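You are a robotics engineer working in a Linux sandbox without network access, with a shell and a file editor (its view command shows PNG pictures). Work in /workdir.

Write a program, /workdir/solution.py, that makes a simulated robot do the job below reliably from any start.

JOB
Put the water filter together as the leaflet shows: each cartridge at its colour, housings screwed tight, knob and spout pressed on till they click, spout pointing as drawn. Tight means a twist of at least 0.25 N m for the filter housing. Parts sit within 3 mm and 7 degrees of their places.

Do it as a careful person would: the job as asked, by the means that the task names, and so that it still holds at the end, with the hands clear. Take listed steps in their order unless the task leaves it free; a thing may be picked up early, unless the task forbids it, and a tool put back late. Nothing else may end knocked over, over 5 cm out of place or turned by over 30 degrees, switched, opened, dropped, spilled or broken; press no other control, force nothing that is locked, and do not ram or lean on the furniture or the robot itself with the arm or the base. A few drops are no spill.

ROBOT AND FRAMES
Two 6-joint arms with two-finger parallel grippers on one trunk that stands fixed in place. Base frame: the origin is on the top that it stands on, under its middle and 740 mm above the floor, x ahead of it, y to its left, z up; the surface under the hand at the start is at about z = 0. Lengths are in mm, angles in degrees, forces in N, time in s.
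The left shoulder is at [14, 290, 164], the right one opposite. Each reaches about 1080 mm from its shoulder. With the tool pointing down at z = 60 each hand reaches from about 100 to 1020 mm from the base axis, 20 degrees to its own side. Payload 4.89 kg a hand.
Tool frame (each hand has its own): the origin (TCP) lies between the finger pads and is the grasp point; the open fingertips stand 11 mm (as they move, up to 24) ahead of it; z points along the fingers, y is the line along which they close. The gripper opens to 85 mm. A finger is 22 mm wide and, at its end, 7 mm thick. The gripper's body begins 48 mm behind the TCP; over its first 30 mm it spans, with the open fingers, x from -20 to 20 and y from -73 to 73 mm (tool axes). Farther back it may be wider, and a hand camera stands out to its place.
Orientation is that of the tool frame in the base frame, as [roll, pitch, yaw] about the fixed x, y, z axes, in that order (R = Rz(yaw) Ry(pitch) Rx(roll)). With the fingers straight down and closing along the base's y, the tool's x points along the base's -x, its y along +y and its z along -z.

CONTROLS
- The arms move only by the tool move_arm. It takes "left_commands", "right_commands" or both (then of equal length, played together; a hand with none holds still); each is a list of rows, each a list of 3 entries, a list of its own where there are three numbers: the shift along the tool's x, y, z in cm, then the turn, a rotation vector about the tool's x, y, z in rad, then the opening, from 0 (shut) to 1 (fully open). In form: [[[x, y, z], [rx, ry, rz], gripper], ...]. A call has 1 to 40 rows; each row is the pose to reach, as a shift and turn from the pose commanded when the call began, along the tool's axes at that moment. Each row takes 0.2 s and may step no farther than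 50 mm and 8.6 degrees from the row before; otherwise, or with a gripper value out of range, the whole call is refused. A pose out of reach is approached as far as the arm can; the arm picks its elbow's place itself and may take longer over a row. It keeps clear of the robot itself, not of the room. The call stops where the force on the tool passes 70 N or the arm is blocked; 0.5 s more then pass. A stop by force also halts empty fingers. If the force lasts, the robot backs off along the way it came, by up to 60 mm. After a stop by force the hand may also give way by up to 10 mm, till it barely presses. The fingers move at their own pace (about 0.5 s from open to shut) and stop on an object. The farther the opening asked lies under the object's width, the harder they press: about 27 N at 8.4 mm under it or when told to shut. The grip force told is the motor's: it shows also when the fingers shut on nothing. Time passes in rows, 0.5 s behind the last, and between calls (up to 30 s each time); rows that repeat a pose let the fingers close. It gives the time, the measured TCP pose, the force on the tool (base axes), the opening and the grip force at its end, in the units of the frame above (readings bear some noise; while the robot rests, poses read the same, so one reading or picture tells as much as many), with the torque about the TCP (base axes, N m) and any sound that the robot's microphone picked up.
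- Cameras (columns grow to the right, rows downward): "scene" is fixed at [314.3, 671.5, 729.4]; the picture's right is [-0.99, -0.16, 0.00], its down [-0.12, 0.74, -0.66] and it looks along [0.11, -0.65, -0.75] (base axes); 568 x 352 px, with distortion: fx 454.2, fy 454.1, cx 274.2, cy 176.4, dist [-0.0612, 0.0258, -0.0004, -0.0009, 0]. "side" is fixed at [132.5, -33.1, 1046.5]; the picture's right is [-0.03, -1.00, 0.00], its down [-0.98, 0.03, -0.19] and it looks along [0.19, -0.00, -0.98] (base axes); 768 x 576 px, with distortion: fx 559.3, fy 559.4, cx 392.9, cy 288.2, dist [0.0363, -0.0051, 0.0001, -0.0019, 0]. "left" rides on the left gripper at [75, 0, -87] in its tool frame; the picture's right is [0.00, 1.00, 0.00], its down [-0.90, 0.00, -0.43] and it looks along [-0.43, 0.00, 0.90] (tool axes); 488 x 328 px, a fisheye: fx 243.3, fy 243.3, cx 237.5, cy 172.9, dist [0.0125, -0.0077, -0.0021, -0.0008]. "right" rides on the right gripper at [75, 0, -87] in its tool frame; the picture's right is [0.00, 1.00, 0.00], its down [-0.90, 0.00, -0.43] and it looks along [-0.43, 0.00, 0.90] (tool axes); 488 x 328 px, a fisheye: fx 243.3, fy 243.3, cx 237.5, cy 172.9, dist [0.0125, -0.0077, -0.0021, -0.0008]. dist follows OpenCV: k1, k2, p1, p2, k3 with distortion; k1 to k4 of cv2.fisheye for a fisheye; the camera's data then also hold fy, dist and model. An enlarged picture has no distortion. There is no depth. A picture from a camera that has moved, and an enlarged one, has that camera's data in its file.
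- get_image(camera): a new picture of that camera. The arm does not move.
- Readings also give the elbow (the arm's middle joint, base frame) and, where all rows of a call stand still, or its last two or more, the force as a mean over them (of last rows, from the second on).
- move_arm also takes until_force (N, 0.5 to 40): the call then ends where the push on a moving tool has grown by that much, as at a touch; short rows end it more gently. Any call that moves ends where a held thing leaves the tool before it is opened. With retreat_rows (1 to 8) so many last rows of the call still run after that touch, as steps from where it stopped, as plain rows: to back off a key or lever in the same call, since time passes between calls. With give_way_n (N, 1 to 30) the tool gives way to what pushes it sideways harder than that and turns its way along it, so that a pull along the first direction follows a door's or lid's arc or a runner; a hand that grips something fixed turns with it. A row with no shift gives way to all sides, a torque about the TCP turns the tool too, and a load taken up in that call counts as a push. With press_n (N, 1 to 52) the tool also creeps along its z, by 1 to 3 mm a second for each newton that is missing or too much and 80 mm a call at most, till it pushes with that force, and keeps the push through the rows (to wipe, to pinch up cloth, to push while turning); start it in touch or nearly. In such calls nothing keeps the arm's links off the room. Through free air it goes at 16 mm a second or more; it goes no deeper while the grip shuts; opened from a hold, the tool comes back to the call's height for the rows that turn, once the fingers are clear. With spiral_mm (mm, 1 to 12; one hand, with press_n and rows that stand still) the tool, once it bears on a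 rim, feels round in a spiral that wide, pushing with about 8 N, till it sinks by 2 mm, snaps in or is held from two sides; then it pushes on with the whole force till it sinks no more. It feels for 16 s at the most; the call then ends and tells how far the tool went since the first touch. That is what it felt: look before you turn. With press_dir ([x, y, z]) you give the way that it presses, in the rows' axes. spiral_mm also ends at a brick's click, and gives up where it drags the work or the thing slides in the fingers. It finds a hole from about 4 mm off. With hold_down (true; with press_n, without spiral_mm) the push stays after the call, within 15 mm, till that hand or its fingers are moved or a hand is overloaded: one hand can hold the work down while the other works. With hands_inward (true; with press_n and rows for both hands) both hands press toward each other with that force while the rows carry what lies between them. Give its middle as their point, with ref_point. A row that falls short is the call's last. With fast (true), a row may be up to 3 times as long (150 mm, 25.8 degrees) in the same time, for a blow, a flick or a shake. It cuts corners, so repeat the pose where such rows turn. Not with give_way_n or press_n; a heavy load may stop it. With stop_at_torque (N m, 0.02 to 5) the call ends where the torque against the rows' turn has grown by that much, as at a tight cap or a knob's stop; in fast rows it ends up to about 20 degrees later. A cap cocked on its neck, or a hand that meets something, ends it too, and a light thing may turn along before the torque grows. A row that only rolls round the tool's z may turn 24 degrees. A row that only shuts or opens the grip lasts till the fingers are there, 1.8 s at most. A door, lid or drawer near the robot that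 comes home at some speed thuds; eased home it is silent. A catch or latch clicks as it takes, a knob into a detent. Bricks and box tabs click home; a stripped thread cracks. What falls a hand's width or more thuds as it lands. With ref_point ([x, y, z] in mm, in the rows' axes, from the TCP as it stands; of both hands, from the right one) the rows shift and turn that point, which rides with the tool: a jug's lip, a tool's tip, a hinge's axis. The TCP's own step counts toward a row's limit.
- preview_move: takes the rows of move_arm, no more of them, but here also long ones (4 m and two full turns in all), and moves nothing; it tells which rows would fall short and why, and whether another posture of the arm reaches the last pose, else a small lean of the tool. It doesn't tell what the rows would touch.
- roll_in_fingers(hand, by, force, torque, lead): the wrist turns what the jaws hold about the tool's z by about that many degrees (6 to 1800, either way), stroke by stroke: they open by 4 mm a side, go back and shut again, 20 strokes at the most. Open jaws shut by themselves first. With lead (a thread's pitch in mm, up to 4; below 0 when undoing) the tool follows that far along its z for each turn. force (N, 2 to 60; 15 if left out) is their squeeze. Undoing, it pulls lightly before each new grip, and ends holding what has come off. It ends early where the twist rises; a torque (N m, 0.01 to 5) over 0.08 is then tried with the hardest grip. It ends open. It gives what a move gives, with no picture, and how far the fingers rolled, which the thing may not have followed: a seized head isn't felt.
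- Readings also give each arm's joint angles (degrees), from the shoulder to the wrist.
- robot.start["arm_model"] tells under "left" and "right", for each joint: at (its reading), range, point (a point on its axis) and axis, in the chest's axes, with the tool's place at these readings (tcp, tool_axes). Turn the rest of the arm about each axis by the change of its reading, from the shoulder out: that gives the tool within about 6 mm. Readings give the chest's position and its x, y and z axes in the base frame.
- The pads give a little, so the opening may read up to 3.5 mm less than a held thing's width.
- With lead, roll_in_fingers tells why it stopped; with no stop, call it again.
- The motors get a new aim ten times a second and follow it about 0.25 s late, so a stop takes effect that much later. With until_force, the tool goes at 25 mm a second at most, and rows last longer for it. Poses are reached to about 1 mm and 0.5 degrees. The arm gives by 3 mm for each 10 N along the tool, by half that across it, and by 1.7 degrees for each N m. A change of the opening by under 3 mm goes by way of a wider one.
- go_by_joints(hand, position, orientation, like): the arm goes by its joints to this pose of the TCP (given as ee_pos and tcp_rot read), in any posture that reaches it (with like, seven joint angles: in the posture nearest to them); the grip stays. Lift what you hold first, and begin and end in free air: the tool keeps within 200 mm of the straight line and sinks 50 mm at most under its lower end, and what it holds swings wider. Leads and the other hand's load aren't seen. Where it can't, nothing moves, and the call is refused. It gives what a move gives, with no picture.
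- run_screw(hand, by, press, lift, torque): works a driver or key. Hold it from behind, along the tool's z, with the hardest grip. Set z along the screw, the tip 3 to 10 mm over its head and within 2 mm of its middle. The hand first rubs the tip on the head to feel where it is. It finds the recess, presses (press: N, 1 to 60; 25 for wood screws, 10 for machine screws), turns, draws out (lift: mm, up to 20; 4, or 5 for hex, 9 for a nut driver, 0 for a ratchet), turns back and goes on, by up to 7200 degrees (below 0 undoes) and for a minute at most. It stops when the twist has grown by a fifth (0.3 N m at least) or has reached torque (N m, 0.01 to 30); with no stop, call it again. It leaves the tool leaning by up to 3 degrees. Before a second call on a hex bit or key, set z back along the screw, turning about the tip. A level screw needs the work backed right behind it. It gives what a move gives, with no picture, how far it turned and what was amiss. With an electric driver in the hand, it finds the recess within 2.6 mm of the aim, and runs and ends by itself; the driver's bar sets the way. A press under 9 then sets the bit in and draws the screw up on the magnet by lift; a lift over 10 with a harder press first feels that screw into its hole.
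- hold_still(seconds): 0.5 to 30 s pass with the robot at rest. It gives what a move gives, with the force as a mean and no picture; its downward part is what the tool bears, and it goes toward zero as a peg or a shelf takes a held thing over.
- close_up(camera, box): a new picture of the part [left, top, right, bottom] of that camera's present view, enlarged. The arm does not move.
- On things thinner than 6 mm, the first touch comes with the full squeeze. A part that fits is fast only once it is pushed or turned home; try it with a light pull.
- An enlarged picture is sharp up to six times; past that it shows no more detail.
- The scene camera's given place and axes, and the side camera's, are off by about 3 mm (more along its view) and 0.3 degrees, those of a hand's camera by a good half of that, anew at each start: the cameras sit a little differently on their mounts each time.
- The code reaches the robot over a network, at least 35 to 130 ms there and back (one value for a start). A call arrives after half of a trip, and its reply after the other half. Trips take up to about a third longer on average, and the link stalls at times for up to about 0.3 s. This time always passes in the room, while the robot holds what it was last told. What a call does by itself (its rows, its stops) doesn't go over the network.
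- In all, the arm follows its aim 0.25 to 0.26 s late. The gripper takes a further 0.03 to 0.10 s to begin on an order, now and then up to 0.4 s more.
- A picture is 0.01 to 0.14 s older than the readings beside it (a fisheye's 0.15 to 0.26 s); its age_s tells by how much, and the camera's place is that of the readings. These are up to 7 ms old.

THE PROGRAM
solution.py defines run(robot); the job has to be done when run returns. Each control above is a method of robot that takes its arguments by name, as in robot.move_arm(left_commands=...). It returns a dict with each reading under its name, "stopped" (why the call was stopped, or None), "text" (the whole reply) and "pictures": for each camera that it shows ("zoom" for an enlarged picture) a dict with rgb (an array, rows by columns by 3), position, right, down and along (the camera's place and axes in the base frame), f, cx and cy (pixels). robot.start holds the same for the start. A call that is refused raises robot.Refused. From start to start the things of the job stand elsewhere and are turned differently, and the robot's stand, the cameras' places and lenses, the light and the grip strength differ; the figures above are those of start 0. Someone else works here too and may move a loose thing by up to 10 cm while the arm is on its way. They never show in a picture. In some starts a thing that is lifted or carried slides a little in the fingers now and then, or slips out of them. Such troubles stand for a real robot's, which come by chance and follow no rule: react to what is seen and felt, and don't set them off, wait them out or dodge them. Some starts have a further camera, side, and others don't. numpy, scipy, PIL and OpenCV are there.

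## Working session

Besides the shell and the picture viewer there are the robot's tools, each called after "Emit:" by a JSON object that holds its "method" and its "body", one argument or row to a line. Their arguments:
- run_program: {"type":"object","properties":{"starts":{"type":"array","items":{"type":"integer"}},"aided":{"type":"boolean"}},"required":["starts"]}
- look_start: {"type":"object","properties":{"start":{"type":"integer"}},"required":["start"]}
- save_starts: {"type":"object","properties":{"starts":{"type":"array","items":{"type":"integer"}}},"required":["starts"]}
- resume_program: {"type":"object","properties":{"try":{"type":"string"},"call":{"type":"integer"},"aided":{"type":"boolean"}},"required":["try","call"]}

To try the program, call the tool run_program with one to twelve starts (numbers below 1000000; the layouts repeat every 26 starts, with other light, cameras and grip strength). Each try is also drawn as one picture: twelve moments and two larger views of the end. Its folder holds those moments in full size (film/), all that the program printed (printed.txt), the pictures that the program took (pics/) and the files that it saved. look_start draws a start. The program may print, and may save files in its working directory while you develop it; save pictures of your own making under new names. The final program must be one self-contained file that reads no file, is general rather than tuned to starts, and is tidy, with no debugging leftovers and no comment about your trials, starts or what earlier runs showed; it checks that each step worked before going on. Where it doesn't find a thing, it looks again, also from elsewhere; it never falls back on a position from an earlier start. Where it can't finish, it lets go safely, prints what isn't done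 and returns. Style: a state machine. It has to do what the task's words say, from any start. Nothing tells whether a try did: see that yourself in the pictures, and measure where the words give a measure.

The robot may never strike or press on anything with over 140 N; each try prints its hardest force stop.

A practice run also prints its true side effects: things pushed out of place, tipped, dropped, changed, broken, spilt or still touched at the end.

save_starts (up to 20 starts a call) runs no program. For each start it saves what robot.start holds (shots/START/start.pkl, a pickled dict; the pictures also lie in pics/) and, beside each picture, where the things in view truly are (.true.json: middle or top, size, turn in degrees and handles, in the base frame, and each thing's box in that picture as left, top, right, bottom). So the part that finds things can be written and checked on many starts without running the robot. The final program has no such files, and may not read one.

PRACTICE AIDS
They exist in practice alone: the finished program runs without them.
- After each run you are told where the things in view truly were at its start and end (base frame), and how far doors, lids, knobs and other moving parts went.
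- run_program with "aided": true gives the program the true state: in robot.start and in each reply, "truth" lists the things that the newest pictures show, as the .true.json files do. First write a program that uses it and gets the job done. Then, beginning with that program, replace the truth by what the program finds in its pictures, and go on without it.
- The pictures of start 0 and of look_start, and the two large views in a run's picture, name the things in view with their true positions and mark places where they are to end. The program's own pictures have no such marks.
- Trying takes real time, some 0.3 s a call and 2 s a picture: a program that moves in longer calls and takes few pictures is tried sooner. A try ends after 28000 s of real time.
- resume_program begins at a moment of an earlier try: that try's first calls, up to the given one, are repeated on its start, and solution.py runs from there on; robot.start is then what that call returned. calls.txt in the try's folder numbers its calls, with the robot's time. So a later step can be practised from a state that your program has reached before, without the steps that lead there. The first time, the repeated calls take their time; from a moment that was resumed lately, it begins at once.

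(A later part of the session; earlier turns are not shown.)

```bash
cd /workdir && cat src/a_head.py src/b_kin.py src/c_parts.py
```

```text
"""Assemble the water filter: seals, cartridges, housings, knob and spout, in the leaflet's order.

Everything is located with the hand cameras, by fitting the outlines of the known parts to the
pictures. A small planner chooses the arm and the grasp, and a state machine takes one part at a
time from finding it to checking its seat. Lengths are in mm, angles in degrees.
"""
import re
from dataclasses import dataclass
from enum import Enum, auto
from functools import cached_property
from itertools import islice, permutations, product, takewhile

import cv2
import numpy as np
from scipy.ndimage import gaussian_filter1d
from scipy.spatial.transform import Rotation

# ---------------------------------------------------------------------------------------------
# Geometry
# ---------------------------------------------------------------------------------------------

X, Y, UP = np.eye(3)
TOOL_DOWN = np.diag([-1.0, 1.0, -1.0])


def vec(*values):
    return np.array(values, float)


def norm(v):
    return np.sqrt(np.einsum("...i,...i", v, v))


def unit(v):
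    return v / np.maximum(norm(v), 1e-9)[..., None]


def turn(axis, degrees):
    return Rotation.from_rotvec(np.radians(degrees) * axis).as_matrix()


def turn_vector(matrix):
    return Rotation.from_matrix(matrix).as_rotvec()


def turn_angle(matrix):
    return np.degrees(norm(turn_vector(matrix)))


def turn_onto(a, b):
    """The smallest rotation that takes direction a to direction b."""
    axis = np.cross(a, b)
    angle = np.degrees(np.arctan2(norm(axis), a @ b))
    return turn(unit(axis) if norm(axis) > 1e-9 else X, angle)


def heading(v):
    return np.degrees(np.arctan2(v[1], v[0]))


def circle(radius, z, count=48):
    a = np.linspace(0, 2 * np.pi, count, endpoint=False)
    return np.stack([radius * np.cos(a), radius * np.sin(a), np.full(count, z)], axis=1)


def corners(xs, ys, zs):
    return np.array(list(product(xs, ys, zs)), float)


class Pose:
    """A frame: its origin p and its axes, the columns of R."""

    def __init__(self, p=(0, 0, 0), R=np.eye(3)):
        self.p, self.R = np.array(p, float), R

    def __matmul__(self, other):
        return Pose(self(other.p), self.R @ other.R)

    def __call__(self, points):
        return np.asarray(points) @ self.R.T + self.p

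    def inverse(self):
        return Pose(-self.R.T @ self.p, self.R.T)

    def shifted(self, shift):
        return Pose(self.p + shift, self.R)

    def raised(self, height):
        return self.shifted(height * UP)

    @property
    def axis(self):
        return self.R[:, 2]

    @property
    def tilt(self):
        return np.degrees(np.arccos(np.clip(self.R[2, 2], -1, 1)))


def between(a, b, share):
    return Pose(a.p + share * (b.p - a.p), a.R @ Rotation.from_rotvec(share * turn_vector(a.R.T @ b.R)).as_matrix())


def is_close(a, b):
    return norm(a.p - b.p) < 15 and turn_angle(a.R.T @ b.R) < 10


def nudge(values):
    """The pose for a shift and a rotation vector in degrees."""
    return Pose(values[:3], Rotation.from_rotvec(np.radians(values[3:])).as_matrix())


def upright(point, yaw=0):
    return Pose(point, turn(UP, yaw))


def tool_pose(point, yaw, lean=0):
    """The tool pointing down, leaning about its closing line and then turned about the vertical."""
    return Pose(point, turn(UP, yaw) @ turn(Y, -lean) @ TOOL_DOWN)


class Solid:
    """A box (three half sizes) or a cylinder (radius and half length) about a pose.

    Its hull, the points that make up its outline, may be given where it has rounded edges.
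    """

    def __init__(self, pose, half, colour=None, hull=None):
        self.pose, self.half, self.colour = pose, vec(*half), colour
        if hull is None and len(half) == 2:
            hull = np.r_[circle(half[0], -half[1]), circle(half[0], half[1])]
        self.hull = pose(corners(*np.outer(half, (-1, 1))) if hull is None else hull)

    def distance(self, points):
        d = np.abs(self.pose.inverse()(points))
        if len(self.half) == 2:
            d = np.stack([np.hypot(d[..., 0], d[..., 1]), d[..., 2]], axis=-1)
        d = d - self.half
        return norm(np.maximum(d, 0)) + np.minimum(d.max(axis=-1), 0)

    def hides(self, eye, points, margin):
        """Which points lie behind the solid, grown by a margin, as seen from the eye."""
        local, half = self.pose.inverse(), self.half + margin
        start = local(eye)
        way = local(points) - start + 1e-9
        flat = slice(0, 3) if len(half) == 3 else slice(-1, None)
        ends = np.stack([(sign * half[flat] - start[flat]) / way[:, flat] for sign in (-1, 1)])
        enter, leave = ends.min(axis=0).max(axis=1), ends.max(axis=0).min(axis=1)
        if len(half) == 2:
            square = (way[:, :2] ** 2).sum(axis=1)
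            nearest = -(way[:, :2] @ start[:2]) / square
            inside = nearest ** 2 - (start[:2] @ start[:2] - half[0] ** 2) / square
            chord = np.sign(inside) * np.sqrt(np.abs(inside))
            enter, leave = np.maximum(enter, nearest - chord), np.minimum(leave, nearest + chord)
        return (enter < leave) & (leave > 0) & (enter < 1)


def rod(a, b, radius, colour=None):
    a, b = vec(*a), vec(*b)
    return Solid(Pose((a + b) / 2, turn_onto(UP, unit(b - a))), (radius, norm(b - a) / 2), colour)


def post(bottom, top, radius, colour=None, at=(0, 0), taper=(0, 0)):
    """An upright cylinder, whose top tapers over a height and by a width."""
    half = (top - bottom) / 2
    hull = np.r_[circle(radius, -half), circle(radius, half - taper[0]), circle(radius - taper[1], half)]
    return Solid(Pose((*at, bottom + half)), (radius, half), colour, hull)


def slab(length, width, height, colour=None, rounding=0):
    """A box on the table, with rounded edges."""
    half = vec(length, width, height) / 2
    ball = np.concatenate([circle(np.cos(a), np.sin(a), 16) for a in np.radians(np.arange(-75, 76, 15))])
    hull = np.sign(ball + 1e-6) * (half - rounding) + rounding * ball
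    hull = np.r_[hull, np.sign(ball - 1e-6) * (half - rounding) + rounding * ball]
    return Solid(Pose((0, 0, half[2])), half, colour, hull)


# ---------------------------------------------------------------------------------------------
# The robot's shape
# ---------------------------------------------------------------------------------------------

SHOULDER_Z, UPPER_ARM, FOREARM, WRIST_SIDE, WRIST_LINK, TOOL_LENGTH = 164, 425, 392, 134, 100, 242
JOINT_LOW = vec(-168, -93, 8, -64, 22, -171)
JOINT_HIGH = vec(168, 110, 162, 271, 158, 171)
FULL_GAP = 85
CAMERA = Pose((75, 0, -87), turn(Y, -25.55) @ turn(UP, 90))
MAST = [post(0, 46, 50), Solid(Pose((-28, 0, 96)), (102, 28, 15)), rod((-7, 0, 50), (-195, 0, 930), 22)]
MAST_SPHERES = np.r_[[(0, 0, 20, 54)], np.linspace((-110, 0, 96, 32), (54, 0, 96, 32), 8),
                     np.linspace((-7, 0, 50, 23), (-195, 0, 930, 23), 50)]
ARM_FEET = [post(0, 100, 80, at=(60, y)) for y in (420, -420)]


def fingertip(gap):
    """How far the fingertips stand ahead of the TCP."""
    return np.sqrt(57.2 ** 2 - (gap / 2 - 5) ** 2) - 32.6


def hand_spheres(gap):
    """The gripper and its camera as rows of x, y, z and radius, in the tool frame."""
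    half, tip = gap / 2, fingertip(gap)
    finger = [(x, half + 3.5, tip - 3.5, 3.5) for x in (-8, 0, 8)]
    finger += [(x, half + 5, tip - 12, 5.5) for x in (-6, 6)]
    finger += [(x, half + 7, tip - back, 7.5) for x in (-4.5, 4.5) for back in (22, 33)]
    finger += [(x, half + out, tip - 50, 12) for x in (-6, 6) for out in (8, 22)]
    finger += [(x, 39 + half / 2, tip - 68, 15) for x in (-5, 5)]
    finger += [(x, 22 + half / 2, tip - 66, 15) for x in (-7, 7)]
    finger += [(x, 54 + half / 8, tip - 88, 16) for x in (-5, 5)]
    finger += [(0, 12, -70, 23), (0, 32, -72, 23), (0, 28, -92, 23)]
    body = [(0, 0, z, 41) for z in (-125, -155, -185)]
    body += [(-42, 0, -100, 23), (55, 0, -112, 14), (82, 0, -97, 24)]
    return np.array(finger + [(x, -y, z, r) for x, y, z, r in finger] + body)


class Kinematics:
    """One arm's joints and links. The left arm is the mirror image of the right one."""

    def __init__(self, side, base):
        self.mirror = vec(1, 1 if side == "right" else -1, 1)
        self.base = vec(base[0], base[1], 0)

    def joints(self, pose):
        """The elbow-up joint angles for a tool pose, or None where it is out of reach."""
        R = pose.R * np.outer(self.mirror, self.mirror)
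        wrist = self.mirror * (pose.p - self.base) - TOOL_LENGTH * R[:, 2]
        radius = np.hypot(wrist[0], wrist[1])
        if radius <= WRIST_SIDE:
            return None
        pan = np.arctan2(wrist[1], wrist[0]) - np.arcsin(WRIST_SIDE / radius)
        out, side = vec(np.cos(pan), np.sin(pan), 0), vec(-np.sin(pan), np.cos(pan), 0)
        link = unit(np.cross(R[:, 2], side))
        ahead, above = (wrist - WRIST_LINK * link) @ out, wrist[2] - WRIST_LINK * link[2] - SHOULDER_Z
        cosine = (ahead ** 2 + above ** 2 - UPPER_ARM ** 2 - FOREARM ** 2) / (2 * UPPER_ARM * FOREARM)
        if abs(cosine) > 1:
            return None
        elbow = np.arccos(cosine)
        lift = np.arctan2(ahead, above) - np.arctan2(FOREARM * np.sin(elbow), UPPER_ARM + FOREARM * cosine)
        roll = np.arctan2(R[:, 2] @ np.cross(R[:, 0], link), -link @ R[:, 0])
        return np.degrees([pan, lift, elbow, lift + elbow + np.arctan2(link[2], link @ out),
                           np.arccos(R[:, 2] @ side), roll])

    def reach(self, pose):
        """Like joints, but also None where a joint would be near its end."""
        q = self.joints(pose)
        return q if q is not None and np.all((q > JOINT_LOW) & (q < JOINT_HIGH)) else None

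    def chain(self, qs):
        """For rows of joint angles: the axes and joints of the arm, and the tool's place and axes."""
        pan, lift, elbow, pitch, swing, roll = np.radians(np.atleast_2d(qs)).T[:, :, None]
        out, side = np.cos(pan) * X + np.sin(pan) * Y, np.cos(pan) * Y - np.sin(pan) * X
        bend, slope = lift + elbow, pitch - lift - elbow
        joint2 = SHOULDER_Z * UP + 0 * out
        joint3 = joint2 + UPPER_ARM * (np.sin(lift) * out + np.cos(lift) * UP)
        joint4 = joint3 + FOREARM * (np.sin(bend) * out + np.cos(bend) * UP)
        link = np.cos(slope) * out + np.sin(slope) * UP
        z = np.cos(swing) * side + np.sin(swing) * np.cross(side, link)
        x = -np.cos(roll) * link - np.sin(roll) * np.cross(z, link)
        m = self.mirror
        side, link, x, z = m * side, m * link, m * x, m * z
        joints = [self.base + m * joint for joint in (joint2, joint3, joint4)]
        tcp = joints[2] + WRIST_SIDE * side + WRIST_LINK * link + TOOL_LENGTH * z
        return side, link, joints, tcp, np.stack([x, np.cross(z, x), z], axis=-1)

    def poses(self, qs):
        return [Pose(p, R) for p, R in zip(*self.chain(qs)[3:])]

    def spheres(self, qs, hand):
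        """Centres and radii of spheres that fill the arm's groups of links, for rows of joint angles."""
        side, link, (shoulder, elbow, wrist), tcp, R = self.chain(qs)
        corner = wrist + WRIST_SIDE * side

        def row(a, b, radius, count):
            return [(a + (b - a) * t, radius) for t in np.linspace(0, 1, count)]

        def group(items):
            return np.stack([c for c, _ in items], axis=1), np.array([r for _, r in items], float)

        return {
            "shoulder": group([(shoulder - 160 * UP, 80)] + row(shoulder - 110 * UP, shoulder + 10 * UP, 66, 4)
                              + row(shoulder + 50 * side, shoulder + 158 * side, 60, 4)),
            "upper arm": group(row(shoulder + 138 * side, elbow + 138 * side, 52, 11)
                               + row(elbow + 27 * side, elbow + 147 * side, 58, 4)),
            "forearm": group(row(elbow + 7 * side, wrist + 7 * side, 42, 11)
                             + row(wrist - 13 * side, wrist + 70 * side, 42, 3)),
            "wrist": group(row(corner - 10 * link, corner + 60 * link, 42, 3)
                           + row(tcp - 262 * R[..., 2], tcp - 215 * R[..., 2], 42, 2)),
            "link ends": group([(shoulder + 138 * side, 88), (wrist + 7 * side, 86), (wrist + 70 * side, 60),
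                                (corner, 60), (corner + WRIST_LINK * link, 55)]),
            "hand": (tcp[:, None] + np.einsum("nij,kj->nki", R, hand[:, :3]), hand[:, 3]),
        }


def joined(groups, without):
    """All groups of spheres but one, as one group."""
    centres, radii = zip(*(group for name, group in groups.items() if name != without))
    return np.concatenate(centres, axis=1), np.concatenate(radii)


def sphere_gap(a, b):
    """The least distance between two groups of spheres, for each row of joint angles."""
    (ca, ra), (cb, rb) = a, b
    squares = (ca ** 2).sum(-1)[:, :, None] + (cb ** 2).sum(-1)[:, None] - 2 * ca @ cb.transpose(0, 2, 1)
    return (np.sqrt(np.maximum(squares, 0)) - ra[:, None] - rb).min(axis=(1, 2))


# ---------------------------------------------------------------------------------------------
# The things on the table. Each has its origin in the middle of its foot, with z up.
# ---------------------------------------------------------------------------------------------

@dataclass(eq=False)
class Kind:
    name: str
    solids: list
    hole: Solid = None  # through which the table shows
    width: float = 0    # between the pads
    pinch: tuple = ()   # the point at which it is held
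    depth: float = 0    # how far the fingertips reach past that point
    seat: float = 0     # height of its foot when it is home
    entry: float = 0    # height of the rim that its foot has to pass on the way there
    push: float = 0     # the force that takes it there, in N
    tilts: tuple = (0, 90)  # at which it can rest by itself
    leans: tuple = ()       # at which it may rest against something

    @property
    def colour(self):
        return self.solids[0].colour

    @property
    def least_score(self):
        """How well a part has to match a picture; thin ones stand out less."""
        return 0.15 if self.colour in ("red", "chrome") else 0.33

    @property
    def mark(self):
        """Its biggest coloured piece, by which it is searched for."""
        return max((solid for solid in self.solids if solid.colour), key=lambda solid: solid.half[0] * solid.half.prod())

    @cached_property
    def box(self):
        points = np.concatenate([solid.hull for solid in self.solids])
        return Solid(Pose((points.min(axis=0) + points.max(axis=0)) / 2), np.ptp(points, axis=0) / 2)

    @cached_property
    def height(self):
        return self.box.hull[:, 2].max()

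    @property
    def reversal(self):
        """The turn that swaps its ends."""
        return Pose(self.height * UP, turn(X, 180))

    def resting(self, axes):
        """Its pose on the table with these axes, and with its middle over the origin."""
        return Pose((*(-self.height / 2 * axes[:2, 2]), -(self.skin @ axes[2]).min()), axes)

    @cached_property
    def skin(self):
        """Points on the surface and along the axes of a thing made of cylinders."""
        return np.concatenate([solid.pose(np.r_[circle(solid.half[0], z, 8 if solid.half[0] > 7 else 0), [z * UP]])
                               for solid in self.solids
                               for z in np.linspace(-solid.half[1], solid.half[1], 2 + int(solid.half[1] / 12))])


def gooseneck():
    bend = np.radians(np.linspace(0, 180, 9))
    line = [(0, 0, 54)] + [(30.3 * (1 - np.cos(a)), 0, 126 + 30.3 * np.sin(a)) for a in bend] + [(60.6, 0, 109)]
    return [rod(a, b, 4.7, "chrome") for a, b in zip(line, line[1:])]


# On the base, x runs from the inlet to the tap and y to the rear.
NECKS = [(-120, 0), (-35, 0), (50, 0)]
STEM, SOCKET = (138, -28), (138, 24)
LABELS = [Solid(Pose((x, -52, 16.5)), (35, 0.5, 8.5)) for x, _ in NECKS]
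BASE = Kind("base", [slab(339.5, 105, 31.5, "white", 6), *LABELS,
                     *(post(31, 47, 23, at=neck) for neck in NECKS),
                     *(post(47, 63, 6.4, "grey", neck, taper=(3.5, 2)) for neck in NECKS),
                     post(35, 47.5, 4.4, "yellow", STEM, taper=(1.5, 1.5)), post(31, 35, 11.5, at=STEM),
                     post(31, 59, 11.5, at=SOCKET), rod((-140, 52, 16), (-140, 69, 16), 7)])
LEAFLET = Kind("leaflet", [Solid(Pose((0, 0, 0), turn(X, 59)) @ Pose((0, 157, -75)), (211, 157, 75))])
BOARD = Kind("seal board", [slab(230, 70, 12, "brown"), slab(220, 36, 18)])
HOLDER = Kind("spout holder", [slab(80, 80, 12, "brown"), post(12, 46, 15, "brown")])
SPOUT_IN_HOLDER = 20

# The arms keep out of where the cameras have not searched: at first the whole rear of the table,
# then all that lies far to the sides of the base or behind its leaflet.
UNSEEN = Kind("rear of the table", [Solid(Pose((600, 0, 0)), (300, 800, 275))])
SURROUNDINGS = Kind("surroundings", [Solid(Pose((-850, 200, 0)), (300, 330, 140)),
                                     Solid(Pose((850, 200, 0)), (300, 330, 140)),
                                     Solid(Pose((0, 680, 0)), (1200, 300, 1200))])

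SEAL = Kind("seal", [post(0.6, 4.8, 27.7, "red", taper=(2, 2))], hole=post(1.9, 2.1, 23.5),
            width=56, pinch=(0, 0, 3), depth=6.5, seat=31.5, entry=47, push=3, tilts=(0,), leans=(10, 20))
CARTRIDGES = [Kind(f"{colour} cartridge", [post(0, 90, 17.55, colour, taper=(0.7, 1))],
                   width=36, pinch=(0, 0, 74), depth=14, seat=47, entry=63, push=6, leans=(15, 30, 55, 70, 80))
              for colour in ("yellow", "black", "green")]
HOUSING = Kind("housing", [post(0, 12, 28, "blue"), post(12, 89, 25), post(89, 117, 27.2, "blue", taper=(7.5, 4.4))],
               hole=post(11.9, 12.1, 24), width=55, pinch=(0, 0, 102), depth=15, seat=34.6, entry=47, push=8,
               tilts=(0, 90, 180), leans=(15, 30, 65, 78, 102, 115, 150))
KNOB = Kind("knob", [post(0, 24, 12.65, "black", taper=(4.8, 2.7))],
            width=26, pinch=(0, 0, 15), depth=9, seat=35, entry=48, push=15)
SPOUT = Kind("spout", [post(25.3, 50.4, 10.5, "chrome"), post(0, 25.3, 5.8, "chrome"),
                       post(50.3, 50.5, 10.5, "crease"), *gooseneck()],
             width=10, pinch=(3, 0, 128), depth=24, seat=33, entry=59, push=15, tilts=(90,))
TUBE_PINCHES, TUBE_DEPTH = [(0, 0, 80), (0, 0, 100), (0, 0, 66)], 6     # for a spout that has fallen


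@dataclass(eq=False)
class Thing:
    kind: Kind
    pose: Pose
    is_doubtful: bool = False   # it may have fallen, and has not had a close look since

    @property
    def middle(self):
        return self.pose(self.kind.height / 2 * UP)

    @property
    def skin(self):
        return self.pose(self.kind.skin)

    @property
    def is_lying(self):
        return 45 < self.pose.tilt <= 135

    @property
    def is_standing(self):
        return self.pose.tilt <= 45

    @property
    def reversed_pose(self):
        """Its pose if its ends were the other way round."""
        return self.pose @ self.kind.reversal

    def distance(self, points):
        """How far points are from the thing; for those that are far off, how far at least."""
        local = self.pose.inverse()(points)
        distances = self.kind.box.distance(local)
        near = distances < 110
        if near.any():
            distances[near] = np.min([solid.distance(local[near]) for solid in self.kind.solids], axis=0)
        return distances

    def hides(self, eye, points, margin):
        local = self.pose.inverse()
        return np.any([solid.hides(local(eye), local(points), margin) for solid in self.kind.solids], axis=0)
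```

```bash
cd /workdir && cat src/d_vision.py
```

```text
# ---------------------------------------------------------------------------------------------
# Seeing
# ---------------------------------------------------------------------------------------------

TABLE_AREA = vec(-100, -560), vec(760, 680)
FISHEYE_CIRCLE = 268


def ramp(values, low, high):
    return np.clip((values - low) / (high - low), 0, 1)


def sample(image, pixels):
    pixels = np.asarray(pixels, np.float32)
    return cv2.remap(image, pixels[..., 0], pixels[..., 1], cv2.INTER_LINEAR, borderMode=cv2.BORDER_REPLICATE)


def paint(mask, polygon, value=1):
    cv2.fillPoly(mask, [np.round(np.clip(polygon, -5000, 5000) * 16).astype(np.int32)], value, shift=4)


def tool_of(picture):
    """Where the tool was when its camera took a picture."""
    axes = Rotation.from_matrix(np.transpose([picture[name] for name in ("right", "down", "along")]))
    return Pose(picture["position"], axes.as_matrix()) @ CAMERA.inverse()


class View:
    """A hand camera's picture, with the place from which it was taken."""

    def __init__(self, picture, tool, mount, robot_spheres, cast=None):
        self.tool, self.mount = tool, mount
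        self.rgb = picture["rgb"].astype(np.float32)
        self.size = vec(*self.rgb.shape[1::-1])
        self.focal, self.centre = picture["f"], vec(picture["cx"], picture["cy"]) - 0.5
        self.is_fisheye = picture.get("model") == "fisheye"
        self.angles = np.linspace(0, 1.5, 1500)
        powers = self.angles[:, None] ** vec(1, 3, 5, 7, 9)
        self.radii = powers @ vec(1, *picture["dist"]) if self.is_fisheye else np.tan(self.angles)
        self.radii = np.maximum.accumulate(self.radii)
        self.blind = self.robot_mask(robot_spheres)
        self.light = np.log(cv2.GaussianBlur(self.rgb, (0, 0), 0.6) + 4)
        self.cast = self.table_colour() if cast is None else cast
        self.shades = {}

    @property
    def pose(self):
        return self.tool @ self.mount

    def pixels(self, points):
        """Where points given in the camera's frame appear."""
        aside = np.maximum(np.hypot(points[..., 0], points[..., 1]), 1e-9)
        radius = np.interp(np.arctan2(aside, points[..., 2]), self.angles, self.radii)
        return self.centre + self.focal * (radius / aside)[..., None] * points[..., :2]

    def project(self, points):
        return self.pixels(self.pose.inverse()(points))

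    def onto(self, pixels, height):
        """The points at this height that the pixels show."""
        flat = (pixels - self.centre) / self.focal
        angle = np.interp(norm(flat), self.radii, self.angles)[..., None]
        ray = np.concatenate([np.sin(angle) * unit(flat), np.cos(angle)], axis=-1) @ self.pose.R.T
        return self.pose.p + ray * ((height - self.pose.p[2]) / np.minimum(ray[..., 2:], -0.01))

    def scale(self, point):
        """Pixels per mm at a point."""
        return self.focal / norm(point - self.pose.p)

    def shows(self, pixels):
        within = np.clip(pixels, 2, self.size - 3)
        column, row = np.moveaxis(within.round().astype(int), -1, 0)
        return np.all(within == pixels, axis=-1) & (self.blind[row, column] == 0)

    def robot_mask(self, spheres):
        """Where the robot, or the lens's rim, covers the table."""
        mask = np.zeros(self.rgb.shape[:2], np.uint8)
        if self.is_fisheye:
            mask = cv2.circle(mask + 1, tuple(self.centre.round().astype(int)), FISHEYE_CIRCLE, 0, -1)
        for centre, radius in zip(self.pose.inverse()(spheres[:, :3]), spheres[:, 3]):
            distance = norm(centre)
            if centre[2] > 0.3 * distance and distance > 1.6 * radius:
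                rim = circle(radius, np.sqrt(distance ** 2 - radius ** 2), 20)
                paint(mask, self.pixels(rim @ turn_onto(UP, centre / distance).T))
        return mask

    def table_colour(self):
        """The table's red and blue against its green, which tells the colour of the light."""
        pixels = self.project(corners(np.linspace(130, 480, 30), np.linspace(-330, 480, 40), [0]))
        light = sample(self.light, pixels[None, self.shows(pixels)])[0]
        return np.median(light[:, ::2] - light[:, 1:2], axis=0)

    def shade(self, colour):
        """How much each pixel looks like this colour: 0 for not at all, 1 for clearly."""
        if colour not in self.shades:
            self.shades[colour] = self.new_shade(colour).astype(np.float32)
        return self.shades[colour]

    def new_shade(self, colour):
        bright = self.light.mean(axis=2)
        usual = np.median(bright[self.blind == 0])
        red, blue = np.moveaxis(self.light[..., ::2] - self.light[..., 1:2] - self.cast, 2, 0)
        if colour == "black":
            span = int(min(self.focal * 80 / self.pose.p[2], 300))
            seen = np.where(self.blind, usual, bright)
            around = cv2.morphologyEx(seen, cv2.MORPH_CLOSE, np.ones((span, span), np.uint8))
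            darkness = np.maximum(around - bright - 0.1, 0) / 0.8   # it goes on past 1, to stand out in a shadow
            return darkness * ramp(np.hypot(red - 0.09, blue + 0.06), 0.32, 0.16)
        if colour == "chrome":
            span = int(min(self.focal * 45 / self.pose.p[2], 100)) | 1
            around = np.log(cv2.medianBlur(self.rgb.astype(np.uint8), span) + 4.0)
            return ramp(norm(self.light - around), 0.04, 0.25)
        if colour == "red":
            return ramp(np.expm1(red) * np.exp(self.light[..., 1] - usual), 0.15, 0.55) * ramp(red + blue, -0.1, 0.1)
        if colour == "brown":
            return ramp(red, 0.14, 0.32) * ramp(-blue - red, 0.2, 0.05)
        if colour == "yellow":
            return ramp(-blue - np.abs(red), 0.05, 0.3)
        if colour == "green":
            return ramp(np.minimum(-red, -blue), 0.1, 0.3)
        if colour == "blue":
            return ramp(blue - red, 0.1, 0.45) * ramp(blue, 0, 0.1)
        return 2 * bright + 3 * (red - blue) if colour == "white" else -2 * bright

    def outline(self, solid, placed, spacing=4):
        """Points along the outline of a solid, whose frame is `placed` in the camera's frame."""
        facing = Pose(R=turn_onto(UP, unit(placed(solid.pose.p)))).inverse()
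        points = facing(placed(solid.hull))
        flat = points[:, :2] / np.maximum(points[:, 2:], 1)
        order = cv2.convexHull(flat.astype(np.float32), returnPoints=False).ravel()
        loop = solid.hull[np.r_[order, order[0]]]
        way = np.r_[0, np.cumsum(norm(np.diff(self.pixels(placed(loop)), axis=0)) + 1e-6)]
        stops = np.linspace(0, way[-1], int(np.clip(way[-1] / spacing, 16, 240)), endpoint=False)
        points, onward = (np.stack([np.interp(stops + step, way, column, period=way[-1]) for column in loop.T], 1)
                          for step in (0, 0.5))
        along = unit(self.pixels(placed(onward)) - self.pixels(placed(points)))
        return points, along[:, ::-1] * (1, -1)

    def silhouette(self, solid, pose):
        placed = self.pose.inverse() @ pose
        return self.pixels(placed(self.outline(solid, placed, 3)[0]))

    def edges(self, pixels, normals, colour, reach):
        """Along each normal: how far out the part's edge lies, and how clear it is (0 to 1)."""
        blur = 0.9 if self.is_fisheye else 1.5
        steps = np.arange(-np.ceil(reach + 3 * blur), np.ceil(reach + 3 * blur) + 0.1, 0.5)
        lines = pixels[:, None] + steps[:, None] * normals[:, None]
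        contrast = norm(gaussian_filter1d(sample(self.rgb, lines), 1.6 * blur, axis=1, order=1)) * 5 * blur
        if colour in ("chrome", "crease"):
            fall = contrast / 70
        else:
            fall = -gaussian_filter1d(sample(self.shade(colour), lines), 2 * blur, axis=1, order=1) * 6 * blur
        liking = np.tanh(fall) * np.exp(-0.5 * (steps / reach) ** 2) * (np.abs(steps) <= reach) * self.shows(lines)
        rows, rough = np.arange(len(pixels)), liking.argmax(axis=1)
        close = np.abs(steps - steps[rough, None]) <= 1.2 * blur
        best = np.clip((contrast * close).argmax(axis=1), 1, len(steps) - 2)
        before, peak, after = (contrast[rows, best + i] for i in (-1, 0, 1))
        vertex = np.clip((after - before) / np.maximum(2 * (2 * peak - before - after), 1e-6), -1, 1)
        return steps[best] + 0.5 * vertex, ramp(fall[rows, rough], 0.08, 0.45) * (liking[rows, rough] > 0)


@dataclass
class Fit:
    pose: Pose
    mount_error: Pose = Pose()
    support: float = 0      # the share of the outline that lies on edges, in the direction where it is least
    evidence: float = 0     # how many points of the outline lie on edges, less a part of those that don't


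def visible_outline(view, kind, placed, others, spacing):
    """The coloured outline of a thing, without what the robot or other things hide."""
    eye, in_room = placed.inverse().p, view.pose @ placed
    for solid in kind.solids:
        if solid.colour is None:
            continue
        points, normals = view.outline(solid, placed, spacing)
        pixels = view.pixels(placed(points))
        free = view.shows(pixels) & view.shows(pixels + 2 * normals)
        nearer = points + 3 * unit(eye - points)
        for piece in kind.solids:
            if piece is not solid:
                free &= ~piece.hides(eye, points - 8 * unit(eye - points) if piece.colour == solid.colour else nearer, 0)
        for thing in others:
            free &= ~thing.hides(view.pose.p, in_room(points + 9 * unit(eye - points)), 2)
        if free.any():
            yield solid.colour, points[free], pixels[free], normals[free]


def fit(views, thing, spread, reach, others=(), held=False, mount_spread=(0,) * 6):
    """Move a thing, and if asked the camera's mount, until its outline lies on the pictures' edges.

    `spread` tells how far it may shift and turn: about its middle along the base's axes or, when
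    it is held, about the TCP along the tool's. The first search for edges goes `reach` mm wide.
    """
    pivot = Pose() if held else Pose(thing.middle)
    scale = vec(*spread, *mount_spread)
    active = np.eye(12)[scale > 0] * scale

    def poses(x):
        values = x @ active
        return pivot @ nudge(values[:6]) @ pivot.inverse() @ thing.pose, nudge(values[6:])

    def placed(view, pose, mount_error):
        return ((view.mount if held else view.pose) @ mount_error).inverse() @ pose

    def find_marks(x, reach):
        for view in views:
            here = placed(view, *poses(x))
            density = view.focal / norm(here(thing.kind.height / 2 * UP))
            for colour, points, pixels, normals in visible_outline(view, thing.kind, here, others,
                                                                   3 if view.is_fisheye else 6):
                offsets, clarity = view.edges(pixels, normals, colour, max(reach * density, 2))
                yield view, points, pixels + offsets[:, None] * normals, normals, clarity, max(0.6, 0.2 * density)

    def misses(x):
        now = poses(x)
        return np.concatenate([((view.pixels(placed(view, *now)(points)) - found) * normals).sum(axis=1) / noise
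                               for view, points, found, normals, _, noise in marks])

    x = np.zeros(len(active))
    for width in (reach, reach / 2, reach / 4, 0.8):
        marks = list(find_marks(x, width))
        if not marks:
            return Fit(thing.pose)
        clarity = np.concatenate([mark[4] for mark in marks])
        slopes = np.stack([misses(x + 0.01 * e) - misses(x - 0.01 * e) for e in np.eye(len(x))], axis=1) / 0.02
        for slack in (2 + width, 1.5 + width / 2, 1.5 + width / 4, 1.5):
            miss = misses(x)
            weight = 0.25 * clarity / (1 + (miss / slack) ** 2) ** 2
            information = slopes.T @ (slopes * weight[:, None]) + np.eye(len(x))
            x = x - np.linalg.solve(information, slopes.T @ (weight * miss) + x)
    borne = (np.abs(misses(x)) < 2) * clarity
    facing = np.concatenate([mark[3] for mark in marks]) @ circle(1, 0, 12)[:6, :2].T
    weights = facing ** 4 + 0.03
    return Fit(*poses(x), np.min(borne @ weights / (weights.sum(axis=0) + 1)), np.sum(borne - 0.25))


def best_fit(views, kind, guesses, spread, reach, others=(), held=False):
    """Fit from several first guesses. The first is the likeliest, and stands unless another is clearly better."""
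    def refined(pose):
        return fit(views, Thing(kind, pose), spread, reach, others, held)

    likeliest = refined(guesses[0])
    if likeliest.support > (0.6 if kind.colour == "chrome" else 0.85):
        return likeliest
    best = max(map(refined, guesses[1:]), key=lambda found: found.evidence, default=likeliest)
    if best.evidence < 1.1 * max(likeliest.evidence, 0) + 2:
        return likeliest
    return max((best, refined(best.pose)), key=lambda found: found.evidence)


def has_hole(view, end, radius):
    """Whether a sharp edge runs round the middle of a part's end, as the rim of a hole does and a shadow does not."""
    spokes = np.stack([circle(share * radius, 0, 36) for share in np.linspace(0.15, 0.75, 41)], axis=1)
    light = gaussian_filter1d(sample(view.light.mean(axis=2), view.project(end(spokes))), 1, axis=0, mode="wrap")
    sharp, soft = (gaussian_filter1d(light, blur, axis=1, mode="nearest") for blur in (1.5, 4))
    return np.median(np.abs(sharp - soft)[:, 8:32].max(axis=1)) > 0.011


def find_plate(view, colour, length, width, height, yaws, sides=(1, 1, 1, 1), others=()):
    """The level rectangle at this height whose edges stand out best, and their share that shows.

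    `sides` weighs its front, rear, left and right edge.
    """
    cell, size, best = 3, 440, (-1, None)
    middle = np.r_[np.mean(TABLE_AREA, axis=0), height]
    steps = cell * (np.arange(size) - size / 2)
    grid = middle + np.stack(np.meshgrid(steps, steps, [0]), axis=-1)[:, :, 0]
    pixels = view.project(grid)
    free = view.shows(pixels) & np.all((grid[..., :2] > TABLE_AREA[0]) & (grid[..., :2] < TABLE_AREA[1]), axis=-1)
    for thing in others:
        free &= thing.distance(grid) > 12
    plan = cv2.GaussianBlur(sample(view.shade(colour), pixels), (0, 0), 0.8)
    rises = np.stack([cv2.Sobel(plan, cv2.CV_32F, *order) / 2 * free for order in ((1, 0), (0, 1))], axis=-1)
    half_length, half_width = round(length / 2 / cell), round(width / 2 / cell)
    for yaw in yaws:
        spin = cv2.getRotationMatrix2D((size / 2, size / 2), float(yaw), 1)
        turned = cv2.warpAffine(rises, spin, (size, size)) @ turn(UP, yaw)[:2, :2].astype(np.float32)
        ends, flanks = np.moveaxis(turned / (norm(turned)[..., None] + 0.15), 2, 0)
        ends, flanks = (cv2.boxFilter(image ** 3, -1, box, normalize=False, borderType=cv2.BORDER_CONSTANT)
                        for image, box in ((ends, (1, 2 * half_width + 1)), (flanks, (2 * half_length + 1, 1))))
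        score = (sides[0] * np.roll(flanks, half_width, 0) - sides[1] * np.roll(flanks, -half_width, 0)
                 + sides[2] * np.roll(ends, half_length, 1) - sides[3] * np.roll(ends, -half_length, 1))
        score /= 2 * np.dot(sides, (half_length, half_length, half_width, half_width))
        row, column = np.unravel_index(score.argmax(), score.shape)
        if score[row, column] > best[0]:
            place = upright(middle * (1, 1, 0), yaw)((steps[column], steps[row], 0))
            best = score[row, column], upright(place, yaw)
    return best


def postures(kind, tilts, step=15):
    """The poses in which a part rests on the table at these tilts, with its middle over the origin."""
    for tilt in tilts:
        rolls = (90, -90) if kind is SPOUT else (0,)
        yaws = range(0, 180 if kind in CARTRIDGES and tilt == 90 else 360, step) if tilt % 180 else (0,)
        yield from (kind.resting(turn(UP, yaw) @ turn(Y, tilt) @ turn(UP, roll)) for roll, yaw in product(rolls, yaws))


def grain(image):
    """The edges of a picture as vectors of twice their angle, so that it does not matter which side is darker."""
    across, down = (cv2.Sobel(np.atleast_3d(image), cv2.CV_32F, *order).reshape(*image.shape[:2], -1) / 8
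                    for order in ((1, 0), (0, 1)))
    doubled = np.stack([across ** 2 - down ** 2, 2 * across * down], axis=-1).mean(axis=2)
    return doubled / (norm(doubled)[..., None] + 0.02 ** 2)


def find_lying(view, kind, around, reach, others=()):
    """Poses in which a part may lie within reach of a point, going by its outline from above; the best first."""
    cell, half = 1.5, kind.height / 2 + 20
    steps = np.arange(-reach - half, reach + half, cell)
    pixels = view.project(corners(around[0] + steps, around[1] + steps, [kind.width / 2]))
    pixels = pixels.reshape(len(steps), -1, 2).swapaxes(0, 1)
    plan = sample(cv2.GaussianBlur(view.light, (0, 0), view.scale(around) * cell / 3), pixels)
    edges = grain(plan) * (view.shows(pixels) * sample(uncovered(view, kind, others), pixels))[..., None]
    edges, found = cv2.GaussianBlur(edges, (0, 0), 1), []
    for posture in postures(kind, [90], step=4):
        shape = np.zeros((int(2 * half / cell),) * 2, np.float32)
        for solid in kind.solids:
            paint(shape, cv2.convexHull(np.float32(posture(solid.hull)[:, :2] + half) / cell))
        stencil = grain(cv2.GaussianBlur(shape, (0, 0), 0.8) / 4)
        _, score, _, (column, row) = cv2.minMaxLoc(cv2.matchTemplate(edges, stencil, cv2.TM_CCORR))
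        place = around[:2] + steps[[column, row]] + half
        found.append((score / norm(stencil).sum(), posture.shifted((*place, 0))))
    return [pose for _, pose in sorted(found, key=lambda item: -item[0])]


def match(view, thing, free, reach):
    """Slide a part to where its colour fills its silhouette and stops there; also tell how well.

    Only the pixels that are `free` count.
    """
    kind = thing.kind
    shapes = [view.silhouette(solid, thing.pose) for solid in kind.solids]
    density = view.scale(thing.middle)
    band, slide = int(np.clip(4 * density, 2, 6)), int(reach * density)
    low = np.floor(np.concatenate(shapes).min(axis=0)).astype(int) - band - 1
    high = np.ceil(np.concatenate(shapes).max(axis=0)).astype(int) + band + 2
    regions = np.zeros((len(shapes), *(high - low)[::-1]), np.uint8)
    for region, shape in zip(regions, shapes):
        paint(region, shape - low)
    if kind.hole:
        paint(regions[0], view.silhouette(kind.hole, thing.pose) - low, 0)
    whole = regions.max(axis=0)
    weighed = [(0.25, regions[0]), (0.75, regions[2])] if kind is HOUSING else [(1, whole)]
    around = cv2.dilate(whole, cv2.getStructuringElement(cv2.MORPH_ELLIPSE, (2 * band + 1,) * 2))
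    weighed.append((-1, around > np.max([region for _, region in weighed], axis=0)))
    crop = np.float32([[1, 0, slide - low[0]], [0, 1, slide - low[1]]]), tuple(high - low + 2 * slide)
    shade, free = (cv2.warpAffine(image, *crop) for image in (view.shade(kind.colour) * free, free))

    def mean(region):
        total, count = (cv2.matchTemplate(image, np.float32(region), cv2.TM_CCORR) for image in (shade, free))
        return total / np.maximum(count, 0.6 * region.sum() + 1)

    score = sum(weight * mean(region) for weight, region in weighed)
    shift = vec(*np.unravel_index(score.argmax(), score.shape))[::-1] - slide
    moved = view.onto(view.project(thing.middle) + shift, thing.middle[2]) - thing.middle
    return float(score.max()), Thing(kind, thing.pose.shifted(moved))


def uncovered(view, kind, others):
    """The pixels where a part of this kind could show and not be confused with another thing."""
    covered = cv2.dilate(view.blind, np.ones((11, 11) if kind.colour in ("black", "chrome") else (1, 1), np.uint8))
    for thing in others:
        if thing.kind.colour == "white":
            solids = thing.kind.solids[1:]
        else:
            is_dark = thing.kind in (BOARD, HOLDER) and kind.colour == "black"
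            solids = thing.kind.solids if is_dark or thing.kind.width else []
        for solid in solids:
            paint(covered, view.silhouette(solid, thing.pose))
    return np.float32(covered == 0)


def is_possible(view, part, others):
    """Whether a part could be at this place and be seen there."""
    middle = part.middle
    if np.any(middle[:2] < TABLE_AREA[0]) or np.any(middle[:2] > TABLE_AREA[1]):
        return False
    if any(solid.distance(part.skin).min() < -6 for solid in MAST + ARM_FEET):
        return False
    return not any(thing.distance(part.skin).min() < -6 or norm(thing.middle - middle) < thing.kind.width / 2
                   or thing.kind is LEAFLET and thing.hides(view.pose.p, middle[None], 0)[0] for thing in others)


def resting_height(point, others):
    """The height of the base, the board or the table under a point."""
    for thing in others:
        under = thing.kind.solids[0].distance(thing.pose.inverse()(point) * (1, 1, 0)) < 3
        if under and (thing.kind is BOARD or thing.kind.colour == "white"):
            return BOARD.height if thing.kind is BOARD else SEAL.seat
    return 0


def find_parts(view, kind, others, tilts):
    """The places where a picture seems to show a loose part of this kind, at one of these tilts."""
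    free = uncovered(view, kind, others)
    mark, size = kind.mark.pose.p, 2 * kind.mark.half[0] * view.focal / max(view.pose.p[2], 100)
    blurred = cv2.GaussianBlur(view.shade(kind.colour) * free, (0, 0), size / (10 if kind is SEAL else 4))
    peaks = np.argwhere((blurred == cv2.dilate(blurred, np.ones((int(size / 2) | 1,) * 2))) & (blurred > 0.08))
    peaks = peaks[np.argsort(-blurred[tuple(peaks.T)]), ::-1]
    points = view.onto(peaks, next(postures(kind, tilts))(mark)[2])
    wanted = np.all((points[:, :2] > TABLE_AREA[0]) & (points[:, :2] < TABLE_AREA[1]), axis=1)
    for thing in others:
        if thing.kind in (LEAFLET, SURROUNDINGS):
            wanted &= ~thing.hides(view.pose.p, points, -10)
    found = []
    for peak in peaks[wanted][:20]:
        floor = resting_height(view.onto(peak, 25), others) * UP
        guesses = []
        for posture in postures(kind, tilts):
            pose = posture.shifted(floor)
            pose = pose.shifted(view.onto(peak, pose(mark)[2]) - pose(mark))
            guesses.append(match(view, Thing(kind, pose), free, 0.7 * kind.width))
            if guesses[0][0] < 0.08:
                break
        for _, guess in {guesses[0], max(guesses, key=lambda guess: guess[0])}:
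            found.append(match(view, guess, free, 8))
    return [part for score, part in found if score > kind.least_score and is_possible(view, part, others)]
```

```bash
cd /workdir && cat src/e_scene.py
```

```text
class Scene:
    """What is known to stand on the table. The parts that are home count as pieces of the base."""

    def __init__(self):
        self.base = self.leaflet = self.board = self.holder = None
        self.bounds = Thing(UNSEEN, Pose())
        self.loose = []
        self.mirages = []   # what was taken for a part, but was not there at a closer look
        self.upset = False  # whether a part may have fallen over

    @property
    def things(self):
        fixed = (self.bounds, self.base, self.leaflet, self.board, self.holder)
        return [thing for thing in fixed if thing] + self.loose

    def others(self, thing):
        return [other for other in self.things if other is not thing]

    def parts(self, kind):
        return [part for part in self.loose if part.kind is kind]

    def mount(self, part, spot):
        """Make a part that is home a piece of the base."""
        self.loose.remove(part)
        seat = Pose((*spot, part.kind.seat))
        pieces = [Solid(seat @ solid.pose, solid.half) for solid in part.kind.solids]
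        self.base.kind = Kind(BASE.name, self.base.kind.solids + pieces)

    def find_stand(self, views, kind, known, in_front=()):
        """The base, the board or the holder: checked where it was, or else searched for."""
        others = self.loose + list(in_front)
        length, width, height = 2 * kind.solids[0].half

        def refined(view, pose, reach):
            return fit([view], Thing(kind, pose), vec(1, 1, 0, 0, 0, 100 / length) * reach / 2, reach, others)

        def best(fits):
            return max(fits, key=lambda found: found.support, default=Fit(None))

        found = best(refined(view, known.pose, 6) for view in views if known)
        if found.support < 0.55:
            avoided = [thing for thing in (self.base, self.board, self.holder, self.bounds)
                       if thing and thing is not known and thing.kind is not UNSEEN]
            fits = []
            for view in views:
                score, pose = find_plate(view, kind.colour, length, width, min(height, 27), range(-90, 90, 3),
                                         others=avoided)
                poses = [pose, pose @ upright((0, 0, 0), 180)]
                if known:
                    poses = [max(poses, key=lambda pose: pose.R[:, 0] @ known.pose.R[:, 0])]
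                fits += [refined(view, pose, 8) for pose in poses if score > 0.3]
            if best(fits).support > found.support + 0.1:
                found = best(fits)
        return Thing(kind, found.pose) if found.support > 0.35 else None

    def find_base(self, views, in_front=()):
        base = self.find_stand(views, self.base.kind if self.base else BASE, self.base, in_front)
        if base and not self.base:
            self.bounds = Thing(SURROUNDINGS, base.pose)
        self.base = base or self.base
        return base is not None

    def find_leaflet(self, views):
        yaws = heading(self.base.pose.R[:, 0]) + np.arange(-30, 31, 3)
        score, pose = max((find_plate(view, "white", 420, 0, 0, yaws, (1, 0, 0, 0), [self.base, self.bounds])
                           for view in views), key=lambda found: found[0])
        if score > 0.35:
            self.leaflet = Thing(LEAFLET, pose)

    def find_supports(self, views):
        self.board = self.find_stand(views, BOARD, self.board) or self.board
        self.holder = self.find_stand(views, HOLDER, self.holder) or self.holder

    def score(self, views, part, others):
        """How well a part matches the pictures in which it should be plain to see; None if there are none."""
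        scores = []
        for view in views:
            free, pixels = uncovered(view, part.kind, others), view.project(part.skin)
            if np.mean(view.shows(pixels) * sample(free, pixels[None])[0]) > 0.6:
                scores.append(match(view, part, free, 7)[0])
        return np.mean(scores) - 0.1 * part.is_lying if scores else None

    def distrust(self, part):
        """By how much a match counts less where there have been mirages."""
        return 0.2 * sum(mirage.kind is part.kind and norm(mirage.middle - part.middle) < 20 for mirage in self.mirages)

    def search(self, views, kind, count, instead=None):
        """The likeliest parts of a kind that are not known yet, at most so many."""
        others = self.others(instead)
        guesses = []
        if kind is SPOUT and self.holder:
            foot = self.holder.pose.p + SPOUT_IN_HOLDER * UP
            guesses += [(views[0], Thing(SPOUT, upright(foot, yaw))) for yaw in range(0, 360, 6)]
        if kind is not SPOUT:
            tilts = kind.tilts if self.upset else (0,)
            guesses += [(view, part) for view in views for part in find_parts(view, kind, others, tilts)]
        scored = [((self.score(views, part, others) or kind.least_score) - self.distrust(part), view, part)
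                  for view, part in guesses]
        found = []
        for score, view, part in sorted(scored, key=lambda item: -item[0]):
            if len(found) < count and score >= kind.least_score and is_possible(view, part, found):
                found.append(Thing(kind, part.pose, is_doubtful=self.upset and kind is not SPOUT))
        return found

    def follow(self, views):
        """Keep up with the loose parts that have been moved."""
        for part in self.loose:
            others = self.others(part)
            score = self.score(views, part, others)
            if score is not None and score < part.kind.least_score:
                for found in self.search(views, part.kind, 1, instead=part):
                    is_near = self.upset or norm(found.pose.p - part.pose.p) < 130
                    if is_near and (self.score(views, found, others) or 0) > 1.4 * score:
                        part.pose, part.is_doubtful = found.pose, found.is_doubtful

    def complete(self, views, kinds):
        """Look for the parts that are wanted and not known; the black ones last, as they are easily mistaken."""
        for kind in sorted(dict.fromkeys(kinds), key=lambda kind: kind.colour == "black"):
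            lacking = kinds.count(kind) - len(self.parts(kind))
            if lacking > 0:
                self.loose += self.search(views, kind, lacking)
        return all(len(self.parts(kind)) >= kinds.count(kind) for kind in kinds)

    def likely_poses(self, part, view, tilts):
        """The ways of resting about its place that match a picture best, for a part that may have fallen."""
        kind, others = part.kind, self.others(part)
        free, place = uncovered(view, kind, others), (*part.middle[:2], resting_height(part.middle, others))
        found = [match(view, Thing(kind, posture.shifted(place)), free, 55) for posture in postures(kind, tilts)]
        return [thing.pose for _, thing in sorted(found, key=lambda item: -item[0])[:25]]

    def identify(self, part, view, zooms):
        """Find out how a part rests, be it askew on something else; tell whether it is there at all.

        The last of the enlarged pictures is taken from the view.
        """
        kind, others = part.kind, self.others(part)
        if kind is SPOUT:
            return self.confirm(part, view, self.fit_fallen_spout(zooms, part.middle, 40, others))
        guesses = self.likely_poses(part, view, kind.tilts)
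        if 90 in kind.tilts:
            guesses += find_lying(view, kind, part.middle, 55)[:8]
        found = best_fit(zooms, kind, guesses + [part.pose], (4, 4, 0, 0, 0, 5), 5, others)
        if kind.leans and len(zooms) > 1:
            guesses = [found.pose] + self.likely_poses(part, view, kind.leans)
            askew = best_fit(zooms, kind, guesses, (4, 4, 5, 5, 5, 5), 5, others)
            found = askew if askew.evidence > 1.3 * max(found.evidence, 10) else found
        return self.confirm(part, view, found)

    def fit_standing_spout(self, zoom, feet):
        """The best fit of a spout that stands at one of these points, whichever way it points."""
        guesses = [upright(foot, yaw) for foot, yaw in product(feet, range(0, 360, 8))]
        return best_fit([zoom], SPOUT, guesses, (1, 1, 2, 1, 1, 3), 4, self.things)

    def fit_fallen_spout(self, zooms, around, reach, others):
        """The best fit of a spout that lies within reach of a point, flat or with one end on something."""
        eye, guesses = zooms[-1].pose.p, []
        for flat in find_lying(zooms[-1], SPOUT, around, reach, others)[:8]:
            middle, across = Thing(SPOUT, flat).middle, np.cross(UP, flat.axis)
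            for dip, roll in product((3, 10, 18, -12), (0, -25, 25)):
                askew = Thing(SPOUT, SPOUT.resting(turn(across, dip) @ flat.R @ turn(UP, roll)))
                place = eye + (middle - eye) * (askew.middle - eye)[2] / (middle - eye)[2]
                guesses.append(askew.pose.shifted(place - askew.middle))
        return best_fit(zooms, SPOUT, guesses, (4, 4, 4, 5, 5, 5), 6, others)

    def measure(self, part, view, closer):
        """Find a part's place exactly, from a close view and its enlargement; tell whether it is there at all."""
        kind, others = part.kind, self.others(part)
        if kind is SPOUT and part.is_standing:
            is_in_holder = self.holder and self.holder.distance(part.pose.p[None])[0] < 0
            foot = self.holder.pose.p + SPOUT_IN_HOLDER * UP if is_in_holder else part.pose.p
            guesses = [upright(foot, heading(part.pose.R[:, 0]) + yaw) for yaw in (0, -5, 5, -10, 10)]
            found = best_fit([closer], kind, guesses, (1.5, 1.5, 0, 0, 0, 3), 4, others)
        else:
            found = best_fit([closer], kind, [part.pose], (4, 4, 0, 0, 0, 5 * part.is_lying), 8, others)
        return self.confirm(part, view, found)

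    def confirm(self, part, view, found):
        """Take over a fit. If it is too poor, forget the part, and don't be taken in by it again."""
        seen = Thing(part.kind, found.pose)
        score = part.kind is SPOUT or self.score([view], seen, self.others(part)) or 1
        leniency = 0.6 if seen.is_lying and part.kind is not SPOUT else 1
        if found.support > 0.25 * leniency and score >= part.kind.least_score * leniency:
            part.pose = found.pose
            return True
        self.loose.remove(part)
        self.mirages.append(part)
        return False

    def room(self, points, part):
        """How far points are from all but this part. The robot counts as bigger than it is, as it is hard to work near."""
        robot = [MAST[0].distance(points) - 60] + [foot.distance(points) - 110 for foot in ARM_FEET]
        return np.min([thing.distance(points) for thing in self.others(part)] + robot, axis=0)

    def free_spots(self, part, radius):
        """Places on the table with this much room around them, the best first."""
        spots = self.base.pose(corners(np.arange(-360, 361, 40), np.arange(-300, 61, 40), [10]))
        room = self.room(spots, part) - radius
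        order = np.argsort(norm(spots - part.middle) - 5 * np.minimum(room, 60))
        return [spots[i] * (1, 1, 0) for i in order if room[i] > 0 and spots[i, 0] > 100]

    def read_labels(self, view):
        """The cartridges in the order of the colours on the base's front."""
        patch = corners(np.linspace(-30, 30, 21), [0], (-6, -4, 4, 6))
        pixels = [view.project((self.base.pose @ label.pose)(patch))[None] for label in LABELS]
        return max(permutations(CARTRIDGES), key=lambda kinds: sum(
            sample(view.shade(kind.colour), at).mean() for kind, at in zip(kinds, pixels)))
```

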